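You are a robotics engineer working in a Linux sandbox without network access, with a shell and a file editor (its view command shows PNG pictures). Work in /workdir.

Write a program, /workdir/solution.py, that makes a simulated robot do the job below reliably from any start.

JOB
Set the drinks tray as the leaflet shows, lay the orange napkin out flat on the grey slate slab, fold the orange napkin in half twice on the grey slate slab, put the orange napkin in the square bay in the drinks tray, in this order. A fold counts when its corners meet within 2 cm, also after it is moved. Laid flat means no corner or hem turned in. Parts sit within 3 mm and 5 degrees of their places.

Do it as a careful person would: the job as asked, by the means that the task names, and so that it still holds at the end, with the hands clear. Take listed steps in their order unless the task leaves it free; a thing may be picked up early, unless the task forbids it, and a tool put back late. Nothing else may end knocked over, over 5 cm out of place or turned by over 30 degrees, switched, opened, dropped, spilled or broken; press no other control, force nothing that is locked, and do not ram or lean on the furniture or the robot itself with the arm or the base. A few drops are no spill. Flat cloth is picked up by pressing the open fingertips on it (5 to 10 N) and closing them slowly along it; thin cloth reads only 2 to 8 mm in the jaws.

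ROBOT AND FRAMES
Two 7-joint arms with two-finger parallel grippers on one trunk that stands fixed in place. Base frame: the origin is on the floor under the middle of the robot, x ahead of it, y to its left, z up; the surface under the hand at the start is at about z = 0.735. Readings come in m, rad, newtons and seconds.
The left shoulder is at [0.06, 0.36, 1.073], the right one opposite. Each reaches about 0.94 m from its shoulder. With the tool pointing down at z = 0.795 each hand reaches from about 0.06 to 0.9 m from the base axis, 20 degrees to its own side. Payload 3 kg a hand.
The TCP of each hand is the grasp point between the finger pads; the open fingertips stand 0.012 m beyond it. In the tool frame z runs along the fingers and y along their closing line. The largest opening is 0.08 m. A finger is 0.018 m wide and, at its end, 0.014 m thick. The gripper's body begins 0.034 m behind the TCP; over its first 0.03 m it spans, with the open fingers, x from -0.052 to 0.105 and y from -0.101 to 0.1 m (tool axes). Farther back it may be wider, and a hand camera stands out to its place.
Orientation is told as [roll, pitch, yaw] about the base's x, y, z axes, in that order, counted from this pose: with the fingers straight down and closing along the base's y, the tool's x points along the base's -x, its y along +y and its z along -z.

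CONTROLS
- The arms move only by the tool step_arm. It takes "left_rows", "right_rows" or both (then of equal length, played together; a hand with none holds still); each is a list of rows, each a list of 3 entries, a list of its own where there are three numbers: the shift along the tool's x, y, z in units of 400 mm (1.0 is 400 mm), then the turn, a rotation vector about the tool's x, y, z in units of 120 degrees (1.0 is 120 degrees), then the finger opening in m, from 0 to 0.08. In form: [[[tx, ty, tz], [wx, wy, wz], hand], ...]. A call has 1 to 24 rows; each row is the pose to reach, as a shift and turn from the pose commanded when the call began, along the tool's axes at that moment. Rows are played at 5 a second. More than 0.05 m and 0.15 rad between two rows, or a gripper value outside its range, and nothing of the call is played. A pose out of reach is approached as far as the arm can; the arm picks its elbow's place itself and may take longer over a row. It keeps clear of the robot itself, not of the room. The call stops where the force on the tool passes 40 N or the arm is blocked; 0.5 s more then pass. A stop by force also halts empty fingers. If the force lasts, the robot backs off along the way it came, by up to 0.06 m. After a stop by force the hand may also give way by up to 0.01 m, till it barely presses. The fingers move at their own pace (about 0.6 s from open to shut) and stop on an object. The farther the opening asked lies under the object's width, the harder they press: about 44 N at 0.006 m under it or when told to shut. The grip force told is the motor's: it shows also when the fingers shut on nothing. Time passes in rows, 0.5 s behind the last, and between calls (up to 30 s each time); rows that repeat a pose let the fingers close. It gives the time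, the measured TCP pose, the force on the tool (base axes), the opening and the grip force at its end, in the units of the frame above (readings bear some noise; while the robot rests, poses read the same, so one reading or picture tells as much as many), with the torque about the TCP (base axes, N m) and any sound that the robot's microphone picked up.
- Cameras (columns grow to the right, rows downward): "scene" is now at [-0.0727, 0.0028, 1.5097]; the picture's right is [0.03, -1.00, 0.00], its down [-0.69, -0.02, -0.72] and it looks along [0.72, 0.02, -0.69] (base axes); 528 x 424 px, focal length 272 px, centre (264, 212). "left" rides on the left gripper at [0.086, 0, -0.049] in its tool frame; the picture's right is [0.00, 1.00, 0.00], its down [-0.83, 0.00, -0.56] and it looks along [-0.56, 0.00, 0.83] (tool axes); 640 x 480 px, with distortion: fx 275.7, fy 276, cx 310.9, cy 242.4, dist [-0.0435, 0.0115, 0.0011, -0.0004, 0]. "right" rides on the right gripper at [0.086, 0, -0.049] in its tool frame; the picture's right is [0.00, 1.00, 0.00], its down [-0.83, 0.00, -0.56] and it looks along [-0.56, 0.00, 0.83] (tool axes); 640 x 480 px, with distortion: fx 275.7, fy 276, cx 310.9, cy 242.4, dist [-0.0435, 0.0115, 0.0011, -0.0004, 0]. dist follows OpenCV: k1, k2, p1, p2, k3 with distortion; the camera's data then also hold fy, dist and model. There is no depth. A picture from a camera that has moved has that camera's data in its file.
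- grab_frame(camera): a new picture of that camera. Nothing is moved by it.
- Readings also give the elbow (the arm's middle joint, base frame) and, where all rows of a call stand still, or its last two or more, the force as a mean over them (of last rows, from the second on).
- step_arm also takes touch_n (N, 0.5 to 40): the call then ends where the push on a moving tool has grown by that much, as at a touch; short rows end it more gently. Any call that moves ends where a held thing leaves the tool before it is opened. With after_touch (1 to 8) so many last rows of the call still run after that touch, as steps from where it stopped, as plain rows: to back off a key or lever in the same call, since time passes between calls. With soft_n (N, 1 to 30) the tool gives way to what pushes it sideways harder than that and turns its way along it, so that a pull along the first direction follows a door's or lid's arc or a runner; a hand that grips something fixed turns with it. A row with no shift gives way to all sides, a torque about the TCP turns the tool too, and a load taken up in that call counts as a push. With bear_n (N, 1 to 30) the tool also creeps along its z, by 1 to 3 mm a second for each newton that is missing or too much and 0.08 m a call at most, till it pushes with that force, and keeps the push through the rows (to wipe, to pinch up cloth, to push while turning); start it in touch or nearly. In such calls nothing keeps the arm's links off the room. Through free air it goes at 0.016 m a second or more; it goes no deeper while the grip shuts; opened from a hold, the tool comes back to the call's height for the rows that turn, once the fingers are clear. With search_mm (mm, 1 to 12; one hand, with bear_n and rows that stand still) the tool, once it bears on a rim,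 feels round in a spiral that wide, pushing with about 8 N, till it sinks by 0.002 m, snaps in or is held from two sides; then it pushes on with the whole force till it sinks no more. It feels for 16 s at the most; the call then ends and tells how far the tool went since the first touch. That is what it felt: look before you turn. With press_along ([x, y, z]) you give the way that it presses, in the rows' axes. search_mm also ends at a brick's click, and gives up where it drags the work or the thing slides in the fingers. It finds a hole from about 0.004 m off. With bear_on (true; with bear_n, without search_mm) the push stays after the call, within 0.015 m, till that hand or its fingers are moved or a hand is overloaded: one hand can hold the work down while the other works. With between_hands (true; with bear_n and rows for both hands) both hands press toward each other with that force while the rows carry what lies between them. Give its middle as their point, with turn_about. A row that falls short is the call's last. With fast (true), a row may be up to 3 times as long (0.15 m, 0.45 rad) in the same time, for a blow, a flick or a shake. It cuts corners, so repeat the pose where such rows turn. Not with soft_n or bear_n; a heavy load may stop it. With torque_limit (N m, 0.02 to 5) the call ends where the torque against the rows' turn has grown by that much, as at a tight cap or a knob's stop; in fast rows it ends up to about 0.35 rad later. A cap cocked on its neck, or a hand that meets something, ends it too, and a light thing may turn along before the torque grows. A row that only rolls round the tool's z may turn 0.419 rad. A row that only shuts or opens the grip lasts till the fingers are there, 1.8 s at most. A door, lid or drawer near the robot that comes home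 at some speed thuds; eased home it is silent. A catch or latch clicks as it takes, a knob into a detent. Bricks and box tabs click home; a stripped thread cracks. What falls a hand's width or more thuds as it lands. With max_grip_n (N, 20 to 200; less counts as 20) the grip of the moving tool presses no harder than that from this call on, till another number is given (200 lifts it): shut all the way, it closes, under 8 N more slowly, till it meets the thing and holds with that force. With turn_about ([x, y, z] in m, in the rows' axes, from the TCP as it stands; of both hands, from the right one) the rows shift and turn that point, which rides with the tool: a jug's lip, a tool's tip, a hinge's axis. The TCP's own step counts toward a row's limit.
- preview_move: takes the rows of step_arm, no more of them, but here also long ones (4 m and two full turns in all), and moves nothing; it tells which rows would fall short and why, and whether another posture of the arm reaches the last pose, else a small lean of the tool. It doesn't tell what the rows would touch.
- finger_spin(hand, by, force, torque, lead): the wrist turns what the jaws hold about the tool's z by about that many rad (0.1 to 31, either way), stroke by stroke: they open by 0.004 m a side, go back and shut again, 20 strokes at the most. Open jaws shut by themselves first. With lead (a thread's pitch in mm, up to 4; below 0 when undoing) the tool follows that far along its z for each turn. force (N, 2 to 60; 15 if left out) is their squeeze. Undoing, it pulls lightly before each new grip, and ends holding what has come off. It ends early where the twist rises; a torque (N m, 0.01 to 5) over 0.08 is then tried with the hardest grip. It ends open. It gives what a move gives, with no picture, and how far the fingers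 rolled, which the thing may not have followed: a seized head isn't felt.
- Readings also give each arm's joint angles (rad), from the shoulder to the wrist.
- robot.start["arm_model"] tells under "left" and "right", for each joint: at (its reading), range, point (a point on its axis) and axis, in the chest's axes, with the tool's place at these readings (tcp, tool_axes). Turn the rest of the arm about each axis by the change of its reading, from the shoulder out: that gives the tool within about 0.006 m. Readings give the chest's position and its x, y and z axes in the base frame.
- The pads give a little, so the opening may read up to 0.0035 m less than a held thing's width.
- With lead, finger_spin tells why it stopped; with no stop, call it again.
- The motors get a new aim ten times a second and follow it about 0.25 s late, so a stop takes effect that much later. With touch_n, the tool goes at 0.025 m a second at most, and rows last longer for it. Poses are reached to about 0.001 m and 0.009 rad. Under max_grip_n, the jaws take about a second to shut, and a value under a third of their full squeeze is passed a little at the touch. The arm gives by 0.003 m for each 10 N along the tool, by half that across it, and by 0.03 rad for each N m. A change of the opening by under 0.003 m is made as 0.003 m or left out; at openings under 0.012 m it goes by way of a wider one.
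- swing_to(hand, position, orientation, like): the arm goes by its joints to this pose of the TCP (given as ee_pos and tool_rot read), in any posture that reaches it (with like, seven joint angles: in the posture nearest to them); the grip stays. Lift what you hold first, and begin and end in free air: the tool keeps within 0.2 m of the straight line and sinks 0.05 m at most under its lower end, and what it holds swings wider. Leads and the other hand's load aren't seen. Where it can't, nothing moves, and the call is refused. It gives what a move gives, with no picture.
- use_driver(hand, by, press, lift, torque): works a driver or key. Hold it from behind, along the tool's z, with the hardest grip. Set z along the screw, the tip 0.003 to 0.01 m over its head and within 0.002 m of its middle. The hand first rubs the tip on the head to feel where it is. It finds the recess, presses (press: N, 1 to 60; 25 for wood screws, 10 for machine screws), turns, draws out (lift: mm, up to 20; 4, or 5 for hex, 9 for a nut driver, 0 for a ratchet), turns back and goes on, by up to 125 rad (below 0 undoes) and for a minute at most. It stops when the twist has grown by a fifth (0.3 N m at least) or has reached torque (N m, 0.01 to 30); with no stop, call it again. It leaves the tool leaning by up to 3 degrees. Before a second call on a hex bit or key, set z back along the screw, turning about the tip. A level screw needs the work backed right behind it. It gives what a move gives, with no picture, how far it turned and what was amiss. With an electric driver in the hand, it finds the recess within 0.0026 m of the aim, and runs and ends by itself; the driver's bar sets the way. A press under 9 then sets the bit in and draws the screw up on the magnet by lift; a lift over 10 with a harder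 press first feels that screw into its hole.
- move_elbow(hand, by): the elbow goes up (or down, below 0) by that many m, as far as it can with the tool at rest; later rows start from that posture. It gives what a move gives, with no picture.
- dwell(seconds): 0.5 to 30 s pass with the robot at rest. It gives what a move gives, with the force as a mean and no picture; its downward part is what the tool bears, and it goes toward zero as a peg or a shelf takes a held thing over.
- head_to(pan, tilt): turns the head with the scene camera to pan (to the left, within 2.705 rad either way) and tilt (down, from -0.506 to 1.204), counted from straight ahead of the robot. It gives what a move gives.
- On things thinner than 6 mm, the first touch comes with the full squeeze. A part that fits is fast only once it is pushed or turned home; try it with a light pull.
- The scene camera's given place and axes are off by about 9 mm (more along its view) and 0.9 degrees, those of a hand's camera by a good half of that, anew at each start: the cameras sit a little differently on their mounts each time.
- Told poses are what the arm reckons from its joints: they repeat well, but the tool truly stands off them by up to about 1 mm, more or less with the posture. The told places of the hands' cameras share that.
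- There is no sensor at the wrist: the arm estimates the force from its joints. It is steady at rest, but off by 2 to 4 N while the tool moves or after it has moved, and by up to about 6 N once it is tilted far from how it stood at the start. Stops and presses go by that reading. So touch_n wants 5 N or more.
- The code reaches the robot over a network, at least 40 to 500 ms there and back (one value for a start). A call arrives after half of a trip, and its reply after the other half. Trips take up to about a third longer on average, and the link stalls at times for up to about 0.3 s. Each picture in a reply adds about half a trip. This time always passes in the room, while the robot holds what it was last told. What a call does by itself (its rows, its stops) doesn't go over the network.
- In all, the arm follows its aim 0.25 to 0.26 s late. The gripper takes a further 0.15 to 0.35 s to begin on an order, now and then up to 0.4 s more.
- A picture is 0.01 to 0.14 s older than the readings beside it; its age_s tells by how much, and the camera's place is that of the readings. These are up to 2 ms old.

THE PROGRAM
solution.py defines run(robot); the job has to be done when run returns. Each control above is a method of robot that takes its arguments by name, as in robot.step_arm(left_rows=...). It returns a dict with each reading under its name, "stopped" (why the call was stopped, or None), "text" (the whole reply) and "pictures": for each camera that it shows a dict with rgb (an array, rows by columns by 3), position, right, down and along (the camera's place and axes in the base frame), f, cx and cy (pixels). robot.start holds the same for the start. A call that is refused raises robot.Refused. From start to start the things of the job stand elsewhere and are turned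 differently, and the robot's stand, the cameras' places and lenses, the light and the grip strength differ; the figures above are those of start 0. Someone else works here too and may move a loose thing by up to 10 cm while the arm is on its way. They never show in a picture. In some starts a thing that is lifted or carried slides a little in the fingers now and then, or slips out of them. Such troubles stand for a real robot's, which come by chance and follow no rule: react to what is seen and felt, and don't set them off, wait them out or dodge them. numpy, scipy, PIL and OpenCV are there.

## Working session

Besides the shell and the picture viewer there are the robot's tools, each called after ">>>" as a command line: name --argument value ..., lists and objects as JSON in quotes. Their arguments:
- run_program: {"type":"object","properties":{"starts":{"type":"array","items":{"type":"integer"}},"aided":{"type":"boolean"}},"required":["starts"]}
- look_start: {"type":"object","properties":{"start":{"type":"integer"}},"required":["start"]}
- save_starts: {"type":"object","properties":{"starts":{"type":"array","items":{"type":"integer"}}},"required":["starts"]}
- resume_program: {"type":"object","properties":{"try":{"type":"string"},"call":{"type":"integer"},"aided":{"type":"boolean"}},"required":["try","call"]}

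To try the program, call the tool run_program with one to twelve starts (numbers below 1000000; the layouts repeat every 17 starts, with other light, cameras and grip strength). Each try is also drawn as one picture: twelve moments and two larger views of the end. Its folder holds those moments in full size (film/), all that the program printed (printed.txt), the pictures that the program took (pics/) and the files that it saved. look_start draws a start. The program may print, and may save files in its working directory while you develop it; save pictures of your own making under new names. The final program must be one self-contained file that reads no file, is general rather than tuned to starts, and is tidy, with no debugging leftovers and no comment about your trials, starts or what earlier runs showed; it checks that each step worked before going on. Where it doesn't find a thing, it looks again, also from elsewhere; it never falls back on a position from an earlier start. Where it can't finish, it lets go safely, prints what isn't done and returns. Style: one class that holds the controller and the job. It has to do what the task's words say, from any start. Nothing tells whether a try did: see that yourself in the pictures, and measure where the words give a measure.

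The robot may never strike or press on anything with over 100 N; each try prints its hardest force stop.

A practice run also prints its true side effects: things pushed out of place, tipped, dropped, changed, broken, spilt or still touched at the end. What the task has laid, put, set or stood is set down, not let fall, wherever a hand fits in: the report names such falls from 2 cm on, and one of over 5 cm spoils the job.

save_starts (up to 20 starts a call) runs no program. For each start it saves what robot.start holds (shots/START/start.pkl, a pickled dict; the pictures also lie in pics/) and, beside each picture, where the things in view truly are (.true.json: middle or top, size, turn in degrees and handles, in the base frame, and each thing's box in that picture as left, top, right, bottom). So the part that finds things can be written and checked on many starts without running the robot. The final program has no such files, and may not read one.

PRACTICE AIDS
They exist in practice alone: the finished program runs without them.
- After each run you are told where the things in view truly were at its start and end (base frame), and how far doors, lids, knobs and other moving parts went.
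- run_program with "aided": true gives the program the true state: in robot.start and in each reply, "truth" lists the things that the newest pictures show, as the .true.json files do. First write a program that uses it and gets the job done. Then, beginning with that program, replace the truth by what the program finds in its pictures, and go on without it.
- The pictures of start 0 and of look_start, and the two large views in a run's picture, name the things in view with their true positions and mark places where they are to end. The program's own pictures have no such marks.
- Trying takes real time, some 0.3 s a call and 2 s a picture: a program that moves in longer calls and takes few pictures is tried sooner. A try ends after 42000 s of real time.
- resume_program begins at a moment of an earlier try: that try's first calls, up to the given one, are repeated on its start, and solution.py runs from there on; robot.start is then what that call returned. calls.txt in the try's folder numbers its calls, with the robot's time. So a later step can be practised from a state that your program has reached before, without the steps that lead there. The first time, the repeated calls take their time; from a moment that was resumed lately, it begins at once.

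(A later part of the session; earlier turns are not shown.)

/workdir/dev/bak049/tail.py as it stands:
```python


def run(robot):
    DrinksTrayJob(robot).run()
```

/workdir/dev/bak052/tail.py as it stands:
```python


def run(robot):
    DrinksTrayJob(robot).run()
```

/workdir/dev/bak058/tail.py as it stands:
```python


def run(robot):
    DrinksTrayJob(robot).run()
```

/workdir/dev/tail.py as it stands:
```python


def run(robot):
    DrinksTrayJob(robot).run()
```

View /workdir/v/a.png

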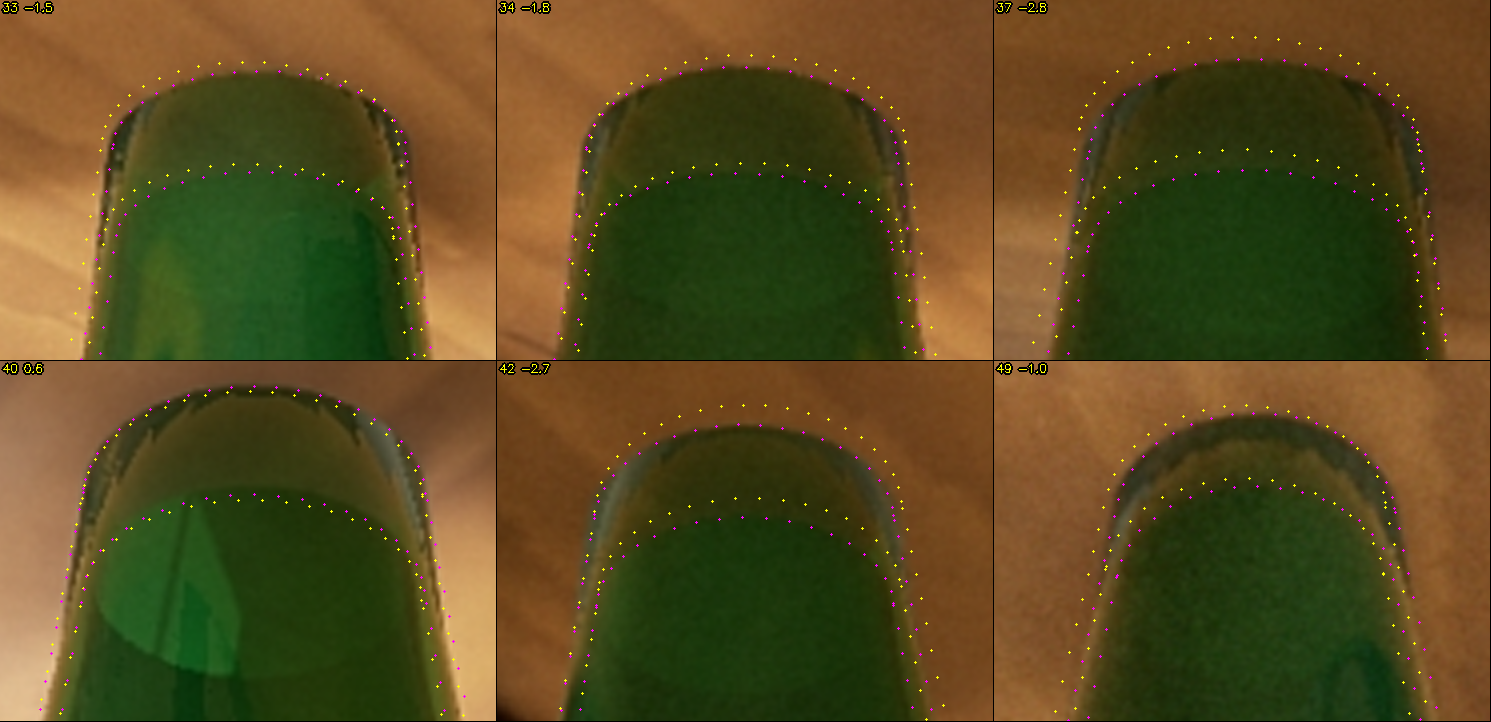

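```bash
cd /workdir; wc -l dev/p*.py dev/tail.py; cat dev/build.sh
```

```text
   181 dev/p0_head.py
    80 dev/p1_motion.py
    95 dev/p2_camera.py
    99 dev/p3_trayvision.py
   259 dev/p4_partvision.py
   143 dev/p5_plan.py
   425 dev/p6_tray.py
   130 dev/p7_clothvision.py
   438 dev/p8_cloth.py
   246 dev/p9_fold.py
    10 dev/pv.py
     4 dev/tail.py
  2110 total
#!/bin/bash
cd /workdir
if [ -z "$1" ]; then cat dev/p[0-9]*.py dev/tail.py | sed '/^ *self\.\(rel\|note\)(/d; s/except Mishap as mishap/except Mishap/' > solution.py; else cat dev/p[0-9]*.py dev/xlib.py $(for f in "$@"; do echo dev/$f; done) > solution.py; fi
python3 dev/lint.py
```

```bash
cd /workdir; cat dev/p6_tray.py
```

```text
    # ----------------------------------------------------------- taking stock

    def tour(self, hand):
        """Pictures of the tray and the table round it from this hand's side."""
        self.make_room_for(hand)
        views = []
        for x, y, z, yaw, pitch in TOURS[hand] if self.mount[hand].any() else CLOSE_LOOKS[hand] + TOURS[hand]:
            self.travel(hand, (x, self.tray[1] + y, z + 0.08 * bool(self.held[hand])), attitude(yaw, pitch), None if self.held[hand] else 0.08)
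            views.append(self.look(hand))
        return views

    def locate_tray(self, views):
        """Find the tray in one hand's pictures and, the first time, the mount of that hand's camera from it."""
        hand = views[0].camera
        mount = self.mount[hand]
        calibrate = None if mount.any() else hand
        rough = self.spot_tray(views, None if calibrate else self.tray)
        flipped = np.append(self.on_tray(2 * BAY_MIDDLE, rough), rough[2] + np.pi)
        fits = []
        for guess in (self.tray, rough, flipped) if calibrate else (self.tray, rough):
            self.tray, self.mount[hand] = guess, mount
            self.follow_tray()
            fits.append((np.median(self.fit_tray(views, (18, 10, 5), calibrate)), self.tray, self.mount[hand]))
        _, self.tray, self.mount[hand] = max(fits, key=lambda fit: fit[0])
        for view in views:
            self.mask_fingers(view)
        found = np.median(self.fit_tray(views, (3, 2), calibrate)) > 0.5
        self.follow_tray()
        if not found:
            self.mount[hand] = mount
        elif calibrate:
            self.balance_colours(views)
        return found

    def find_tray(self, hand):
        """The pictures of a tour that shows the tray; the head looks for it anew if a tour does not."""
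        for _ in range(3):
            views = self.tour(hand)
            if self.locate_tray(views):
                return views[-len(TOURS[hand]):]
            self.park(hand)
            self.tray = self.spot_tray([self.look("scene")])
            self.follow_tray()
        raise Unfinished("the tray is not found")

    def tray_stays(self, view, least):
        """Correct the tray's pose from a picture; False if too few of its edges are where they were."""
        before = self.tray
        if self.fit_tray([view], (6, 3, 2))[0] < least:
            self.tray = before
            return False
        self.follow_tray()
        return True

    def survey(self):
        """Find the tray, the leaflet, the parts that sit in their places and the loose ones."""
        self.parts = [part for part in self.parts if part.seat is not None]
        views = self.find_tray("left") + self.find_tray("right")
        self.find_leaflet(views)
        self.find_heap(views)
        seated = [goal for goal in self.goals() if self.sits_well(views, goal)]
        self.parts = [goal for goal in self.goals() if any(top.seat == goal.seat and top.foot[2] >= goal.foot[2] for top in seated)]
        for kind in COUNTS:
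            if self.missing(kind):
                self.parts += self.detect(views, kind, self.missing(kind))
        for kind in BLOBS:
            for point in self.blobs(views, kind, self.missing(kind) + 2) if self.missing(kind) else ():
                part = self.fit_tumbled(self.inspect(point), kind, point)
                least = 0.33 if np.any(length((self.heap - point)[:, :2]) < 0.02) else 0.15
                new = all(length(self.middle(part) - self.middle(other)) > 0.02 for other in self.of_kind(kind))
                if new and part.quality > 0.5 and part.quality * part.vote > least:
                    self.parts.append(part)
                if not self.missing(kind):
                    break

    def missing(self, kind):
        return COUNTS[kind] - len(self.of_kind(kind))

    def of_kind(self, kind):
        return [part for part in self.parts if part.kind == kind]

    def follow_tray(self):
        for part in self.parts:
            if part.seat is not None:
                part.foot[:2] = self.on_tray(part.seat)

    # ---------------------------------------------------------- choosing grips

    @staticmethod
    def grip_poses(part, pitches, yaws):
        """The tool's poses for grips on the part with these angles to its axis."""
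        pitches, yaws = (angles.ravel() for angles in np.meshgrid(pitches, yaws, indexing="ij"))
        slant = np.minimum(np.abs(pitches), 1.3)
        heights = GRIPS[part.kind][0] + 0.012 * np.cos(slant) + 0.009 * np.sin(slant)
        axes = rotation(swing(UP, part.axis)) @ Rotation.from_euler("yz", np.c_[pitches, yaws]).as_matrix() @ FINGERS_DOWN
        short = 0.004 * ramp(slant, 0.4, 0.7)
        return part.foot + (heights - short * np.cos(slant))[:, None] * part.axis - short[:, None] * axes[..., 2], axes

    def grip_costs(self, hand, part, spread):
        """For each pitch and yaw, how cramped and awkward a grip on the part is."""
        positions, axes = self.grip_poses(part, PITCHES, YAWS)
        opening = GRIPS[part.kind][1] + spread
        lean, twist = self.lean_and_twist(hand, positions, axes)
        twist = np.abs(twist - self.easy_yaw(hand, positions))
        spare = np.minimum(self.spare_reach(hand, positions, axes), self.spare_reach(hand, positions + 0.06 * UP, axes))
        tips = positions[:, 2] - np.abs(axes[:, 2]) @ [0.009, opening / 2 + 0.014, 0.012]
        possible = (spare > 0.003) & (spare < 0.5) & (twist < 2.7) & (length(lean) < 1.3)
        possible &= (tips > self.surface_points(part)[:, 2].min() + 0.001) & (SIDE[hand] * positions[:, 1] > -0.24)
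        costs = np.full(len(positions), np.inf)
        if possible.any():
            room = self.clearance(hand, positions[possible], axes[possible], opening, self.obstacles(part))
            grazing_view = ramp((axes @ GAZE)[:, 2], -0.8, -0.45)
            awkward = 0.8 * length(lean) ** 2 + 0.5 * grazing_view + 0.4 * ramp(spare, 0.02, 0.0) + 0.3 * ramp(twist, 2.3, 2.7) + 0.02 * twist
            costs[possible] = 8 * np.exp(-room / 0.005) + awkward[possible]
        return costs.reshape(len(PITCHES), len(YAWS))

    def plan_move(self, part, goal, known):
        """The cheapest hand, pitch and yaws to take the part and put it at the goal."""
        plans = []
        for hand in HANDS:
            for end in (part, goal):
                if (hand, id(end)) not in known:
                    known[hand, id(end)] = self.grip_costs(hand, end, 0.016 if end.seat is None else 0.008)
            wheeling = 0.2 * np.abs(np.sin(PITCHES))[:, None, None] * wrap(YAWS[:, None] - YAWS) ** 2 * (part.axis @ goal.axis > 0.99)
            total = known[hand, id(part)][:, :, None] + known[hand, id(goal)][:, None, :] + wheeling
            pitch, take, put = np.unravel_index(total.argmin(), total.shape)
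            plans.append(SimpleNamespace(cost=1.0 + total.min(), hand=hand, part=part, goal=goal, pitch=PITCHES[pitch], take=YAWS[take], put=YAWS[put]))
        return min(plans, key=lambda plan: plan.cost)

    def halfway_spots(self, part, margin):
        """Free places in front of the tray and in its bay where the part can be put down, the roomiest first."""
        places = self.grid((0.55, self.tray[1] - 0.2), (0.82, 0.14), 0.01).reshape(-1, 2)
        inside = self.in_tray(places)
        in_bay = np.all(np.abs(inside - BAY_MIDDLE) < BAY_HALF - margin, axis=1)
        others = np.concatenate([self.heap] + [self.surface_points(other) for other in self.parts if other is not part])[:, :2]
        room = length(places[:, None] - others).min(axis=1)
        score = np.where((room > margin) & (in_bay | (np.abs(inside[:, 1]) > TRAY_HALF[1] + margin)), np.minimum(room, margin + 0.03), -1.0)
        score -= 0.05 * length(places - [0.6, 0.0])
        spots = []
        while score.max() > 0 and len(spots) < 3:
            best = score.argmax()
            spots.append(at(places[best], TRAY_FLOOR if in_bay[best] else TABLE))
            score[length(places - places[best]) < 0.08] = -1.0
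        return spots

    def plan_step(self, candidates, goal):
        """The move to the goal or, where new grips on the way are easier, the first move of that way."""
        known = {}
        direct = min((self.plan_move(part, goal, known) for part in candidates), key=lambda plan: (plan.cost - 6 * min(plan.part.foot[0], 0.66), -plan.part.axis[2]))
        part, ways = direct.part, [(direct.cost, direct)]
        if direct.cost > 3.5:
            radius, height = PROFILES[part.kind].max(axis=0)
            standing = [self.part(part.kind, spot) for spot in self.halfway_spots(part, 0.04)]
            lying = [self.part(part.kind, spot + radius * UP - axis * height / 2, axis)
                     for spot in (self.halfway_spots(part, max(0.04, height / 2 + 0.01)) if part.axis[2] < 0.8 else ())
                     for axis in at(heading(YAWS[::6]), 0.0)]
            everything, self.parts = self.parts, [other for other in self.parts if other is not part]
            onward = [(0.0, goal)]
            for stops in (standing, lying):
                may_roll = [stop.axis[2] < 0.5 and stop.foot[2] < TRAY_FLOOR + radius - 0.001 for stop in stops]
                onward += [(2 * risk + min(rest + self.plan_move(stop, then, known).cost for rest, then in onward), stop)
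                           for risk, stop in zip(may_roll, stops)]
            ways = [(rest + plan.cost, plan) for rest, stop in onward for plan in [self.plan_move(part, stop, known)]]
            self.parts = everything
        cost, plan = min(ways, key=lambda way: way[0])
        plan.total = cost
        return plan

    # --------------------------------------------------------- setting the tray

    def carried(self, hand, pose=None):
        """The held part as it is in the room when the tool has this pose."""
        position, axes = pose or self.pose(hand)
        held = self.held[hand]
        return self.part(held.kind, position + axes @ held.foot, axes @ held.axis)

    def note_held(self, hand, part):
        position, axes = self.pose(hand)
        self.held[hand] = self.part(part.kind, (part.foot - position) @ axes, part.axis @ axes)

    def see_again(self, hand, part, span, doubt=0.0):
        """Correct a loose part's place from a new picture, less so in depth where that is in doubt; False if it is not there."""
        upright = part.axis[2] > 0.95
        freedoms = SLIDING if upright else np.vstack([SLIDING, self.pivoting(part, self.middle(part), UP)])
        hidden = PROFILES["ring"][-1, 1] if part.kind == "stopper" and upright else 0.0
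        seen = self.fit_part([self.look(hand)], part, span, freedoms, hidden)
        if seen.quality > 0.45:
            ahead = unit(at(np.cross(self.pose(hand)[1][:, 1], UP), 0.0))
            part.foot, part.axis = seen.foot - doubt * upright * ((seen.foot - part.foot) @ ahead) * ahead, seen.axis
        return seen.quality > 0.45

    def take(self, plan):
        """Grip the part; False if it is not there."""
        hand, part, width = plan.hand, plan.part, GRIPS[plan.part.kind][1]

        def grip():
            return [pose[0] for pose in self.grip_poses(part, plan.pitch, plan.take)]

        self.make_room_for(hand)
        above = self.surface_points(part)[:, 2].max() + 0.03
        if self.travel(hand, at(grip()[0], above), grip()[1], width + 0.016) or not self.see_again(hand, part, 0.007):
            return False
        self.move(hand, at(grip()[0], above), grip()[1])
        self.move(hand, *grip(), step=0.005, touch_n=7)
        if self.pose(hand)[0][2] > grip()[0][2] + 0.004 or not self.see_again(hand, part, 0.004, 0.6):
            return False
        self.move(hand, *grip())
        self.fingers(hand, [width + 0.008, width + 0.002, width - 0.004, 0.0])
        if abs(self.width(hand) - width) > 0.007:
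            self.fingers(hand, [width + 0.016])
            return False
        self.parts = [other for other in self.parts if other is not part]
        self.see_again(hand, part, 0.003, 0.8)
        self.note_held(hand, part)
        return True

    def holds(self, hand):
        return self.width(hand) > GRIPS[self.held[hand].kind][1] / 2

    def skim(self, hand, position):
        """Carry a part just taken off the bare table low over it, away from the edge, as far as a straight way is free."""
        (here, axes), points, load = self.pose(hand), self.obstacles(), self.surface_points(self.carried(hand))
        if load[:, 2].min() > TABLE + 0.004 or self.held[hand].kind == "stopper":
            return None
        start, centre = here + 0.02 * UP, load.mean(axis=0)
        shifts = at(heading(YAWS[::2])[:, None] * np.arange(0.01, 0.2, 0.01)[:, None], 0.0).reshape(-1, 3)
        room = np.min([self.clearance(hand, start + shifts, np.tile(axes, (len(shifts), 1, 1)), self.width(hand), points),
                       length((centre + shifts)[:, None, :2] - points[:, :2]).min(axis=1) - length((load - centre)[:, :2]).max(),
                       self.spare_reach(hand, start + shifts, axes)], axis=0)
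        ends = start + np.vstack([np.zeros(3), shifts[np.cumprod(room.reshape(len(YAWS[::2]), -1) > 0.011, axis=1).ravel() > 0]])
        end = ends[np.argmin(length(ends - position) - 2 * np.minimum(ends[:, 0], position[0] - 0.05))]
        return self.through(hand, [(start, axes), (start, axes), (end, axes)], step=0.02)

    def bring(self, hand, position, axes):
        """Travel with the held part; False if it is lost on the way or the hand does not get there."""
        for _ in range(3):
            if self.skim(hand, position) or self.travel(hand, position, axes):
                self.fingers(hand, [0.0] * 2)
            if not self.holds(hand) or length(self.pose(hand)[0] - position) < 0.015:
                return self.holds(hand)
        return False

    def check_held(self, view, hidden=0.0):
        """Follow the held part if it has clearly slid or turned between the pads; False if it is not clear how it hangs."""
        part, (position, axes) = self.carried(view.camera), view.tool
        sliding, masks = axes.T[::2] @ FLOATING, [self.unhidden(view, part)]
        still = self.fit_part([view], part, 0.0005, axes.T[1:2] @ FLOATING, hidden)
        self.dbg = still, []
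        if still.quality > 0.7:
            return True
        pivots = np.array([axes[:, 1], unit(np.cross(axes[:, 1], part.axis))])
        turns = rotation(np.radians(list(itertools.product(range(-48, 49, 4), (-5, 0, 5)))) @ pivots)
        guesses = [self.part(part.kind, position + turn @ (still.foot - position - slide * part.axis), turn @ part.axis)
                   for turn in turns for slide in np.arange(-0.016, 0.033, 0.008)]
        guesses = [self.shift_onto_edges([view], masks, guess, 0.005, sliding, hidden) for guess in guesses]
        fits = [self.fit_part([view], guess, 0.002, np.vstack([sliding, self.pivoting(guess, position, pivots[0])]), hidden)
                for guess in sorted(guesses, key=lambda guess: -guess.quality)[:40]]
        for reach in (4, 3, 2, 2):
            fits = [self.snap_to_edges([view], masks, fit, reach, np.vstack([sliding, *(self.pivoting(fit, position, p) for p in pivots)]), hidden)
                    for fit in fits]
        moved = max(fits, key=lambda fit: fit.quality)
        self.dbg = still, sorted(fits, key=lambda fit: -fit.quality)
        if moved.quality > max(0.55, still.quality + 0.2):
            self.note_held(view.camera, moved)
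        return max(still.quality + 0.2, moved.quality) > 0.55

    def pose_for(self, hand, goal, axes):
        """The tool's pose near these axes that brings the held part to the goal."""
        held = self.held[hand]
        axes = rotation(swing(axes @ held.axis, goal.axis)) @ axes
        return goal.foot - axes @ held.foot, axes

    def aim_at_seat(self, view, goal):
        """Correct the goal from a picture taken over it; False if the tray is not where it was."""
        self.paint_part(view, view.free, self.carried(view.camera), 0, 0.003)
        stays = self.tray_stays(view, 0.4)
        goal.foot[:2] = self.on_tray(goal.seat)
        return stays

    def put(self, plan):
        """Set the held part down at the plan's goal; False if it is lost or does not go in."""
        hand, goal = plan.hand, plan.goal
        depth = CLOSES[goal.kind][1] if goal.kind in CLOSES else TRAY_TOP - TRAY_FLOOR
        axes = self.grip_poses(goal, plan.pitch, plan.put)[1][0]
        for reach in (4, 6, 9):
            position, axes = self.pose_for(hand, goal, axes)
            if not self.bring(hand, position + (depth + 0.02) * UP, axes):
                return False
            view = self.look(hand)
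            self.check_held(view)
            if goal.seat is not None and not self.aim_at_seat(view, goal):
                self.find_tray(hand)
                goal.foot[:2] = self.on_tray(goal.seat)
                if not self.bring(hand, self.pose_for(hand, goal, axes)[0] + (depth + 0.02) * UP, axes):
                    return False
            position, axes = self.pose_for(hand, goal, axes)
            self.move(hand, position + (depth + 0.005) * UP, axes, step=0.01)
            self.move(hand, position + (depth + 0.003) * UP, axes)
            self.move(hand, position - 0.006 * UP, axes, step=0.003, touch_n=6)
            if self.holds(hand) and goal.seat is not None and self.pose(hand)[0][2] > position[2] + 0.0015:
                self.feel_for_seat(hand, goal, reach)
                self.check_held(self.look(hand), depth)
            if not self.holds(hand):
                return False
            if self.middle(self.carried(hand))[2] < self.middle(goal)[2] + min(0.005, depth / 2):
                self.let_go(hand, goal)
                return True
        return False

    def feel_for_seat(self, hand, goal, reach):
        """Search round with the held part; as long as that stays on the rim, it slides up in the fingers as they sink."""
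        before = self.carried(hand)
        found = self.fingers(hand, [0.0] * 3, bear_n=8, search_mm=reach, press_along=(-UP @ self.pose(hand)[1]).tolist())
        on_rim = abs(before.foot[2] - TRAY_TOP) < 0.004 and goal.kind not in CLOSES
        if on_rim and not found and self.carried(hand).foot[2] > before.foot[2] - 0.008:
            self.note_held(hand, self.part(goal.kind, at(self.carried(hand).foot, TRAY_TOP), before.axis))

    def let_go(self, hand, part):
        self.fingers(hand, [GRIPS[part.kind][1] + 0.008] * 2)
        self.held[hand] = None
        self.parts.append(part)
        self.move(hand, self.pose(hand)[0] + 0.04 * UP, step=0.02)

    def sits_well(self, views, part):
        depth = CLOSES[part.kind][1] if part.kind in CLOSES else TRAY_TOP - TRAY_FLOOR
        views = [view for view in views if self.in_sight(view, self.project(view, self.middle(part)[None]), self.unhidden(view, part))[0]]
        if not views or self.colour_vote(views, part) < 0.25:
            return False
        fits = [self.fit_part([view], part, 0.003, SLIDING, depth + 0.001) for view in views]
        return np.median([fit.quality for fit in fits]) > 0.55 and length(np.median([fit.foot for fit in fits], axis=0) - part.foot) < 0.0036

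    def confirm(self, plan):
        """See that a part just let go sits in its place, pressing a closure home if it stands proud."""
        hand, part = plan.hand, plan.goal
        if self.sits_well([self.look(hand)], part):
            return True
        if part.kind in CLOSES:
            axes = self.pose(hand)[1]
            top = part.foot + PROFILES[part.kind][-1, 1] * UP - 0.012 * axes[:, 2]
            self.move(hand, top + 0.025 * UP, axes, 0.0)
            self.move(hand, top - 0.01 * UP, step=0.003, touch_n=15)
            self.move(hand, top + 0.03 * UP, step=0.02)
        views = self.inspect(self.middle(part), 2)
        self.fit_tray(views)
        self.follow_tray()
        if not self.sits_well(views, part):
            part.seat = None
        return part.seat is not None

    def goals(self):
        """The parts as the leaflet shows them, in its order."""
        goals = []
        for closure, (base, depth) in CLOSES.items():
            for kind, rise in ((base, 0.0), (closure, PROFILES[base][-1, 1] - depth)):
                goals.append(self.part(kind, at(self.on_tray(SEATS[base][0]), TRAY_FLOOR + rise), seat=SEATS[base][0]))
        far_first = sorted(SEATS["glass"], key=lambda seat: seat[0] / 2 - self.on_tray(seat)[0])
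        return goals + [self.part("glass", at(self.on_tray(seat), TRAY_FLOOR), seat=seat) for seat in far_first]

    def open_goals(self):
        return [goal for goal in self.goals() if all(part.seat != goal.seat for part in self.of_kind(goal.kind))]

    def seat_part(self, goal):
        """Bring a part to its seat; False if it is not found, is lost or does not sit well."""
        for _ in range(5):
            goal.foot[:2] = self.on_tray(goal.seat)
            candidates = [part for part in self.of_kind(goal.kind) if part.seat is None]
            candidates = [part for part in candidates if np.all(np.abs(self.in_tray(part.foot)) < TRAY_HALF)] or candidates
            for part in candidates:
                if length(part.foot - goal.foot) < 0.003 and part.axis[2] > 0.995:
                    part.foot, part.axis, part.seat = goal.foot, UP, goal.seat
                    return True
            plan = self.plan_step(candidates, goal) if candidates else None
            if not plan or (plan.cost > 4.5 and self.draw_clear(plan.part)):
                return False
            if plan.total > 60:
                raise Unfinished(f"the hands cannot get at the {goal.kind}")
            if not self.take(plan):
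                return False
            if not self.put(plan):
                self.put_back(plan)
                return False
            if plan.goal is goal:
                return self.confirm(plan)
        return False

    def draw_clear(self, part):
        """Slide a fallen part away from what it has rolled against, with the fingertips astride its top; False if that is not done."""
        body, middle, radius = self.surface_points(part), self.middle(part), PROFILES[part.kind][:, 0].max()
        others = self.obstacles(part)
        others = others[length(others[:, None] - body).min(axis=1) < 0.022]
        if part.axis[2] > 0.8 or not len(others) or body[:, 2].min() > TRAY_FLOOR + 0.005:
            return False
        spots = middle[:2] + [[0.0], [0.035]] * unit(middle[:2] - others[:, :2].mean(axis=0))
        for hand, yaw in itertools.product(sorted(HANDS, key=lambda hand: -SIDE[hand] * middle[1]), (0.0, np.pi)):
            route = [self.footing(hand, spot, [bearing(part.axis) + yaw], radius, np.ptp(body[:, 2])) for spot in spots]
            if all(axes is not None for axes in route):
                self.make_room_for(hand)
                self.travel(hand, at(middle, body[:, 2].max() + 0.03), route[0], radius)
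                self.move(hand, middle, step=0.004, touch_n=6)
                self.move(hand, at(spots[1], self.pose(hand)[0][2]), step=0.004, bear_n=4, press_along=(-UP @ route[0]).tolist())
                self.move(hand, self.pose(hand)[0] + 0.04 * UP, step=0.005)
                return True
        return False

    def put_back(self, plan):
        """Set a part that would not go in down where that is easiest, be it where it was taken from."""
        stops = [plan.part] + [self.part(plan.part.kind, spot) for spot in self.halfway_spots(plan.part, 0.04)]
        costs = np.array([self.grip_costs(plan.hand, stop, 0.016)[PITCHES == plan.pitch][0] for stop in stops])
        plan.goal, plan.put = stops[costs.min(axis=1).argmin()], YAWS[costs.argmin() % len(YAWS)]
        if self.holds(plan.hand) and not self.put(plan) and self.holds(plan.hand):
            raise Unfinished(f"the {plan.part.kind} cannot be set down")
        self.held[plan.hand] = None

    def set_tray(self):
        """Fill the seats, taking stock anew after anything unforeseen and at the end."""
        self.tray = self.spot_tray([self.view_of("scene", self.robot.start["pictures"]["scene"])])
        self.survey()
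        for _ in range(10):
            for goal in self.open_goals():
                if not self.seat_part(goal):
                    break
            self.survey()
            if not self.open_goals():
                return
        raise Unfinished("the tray lacks its " + ", ".join(goal.kind for goal in self.open_goals()))
```

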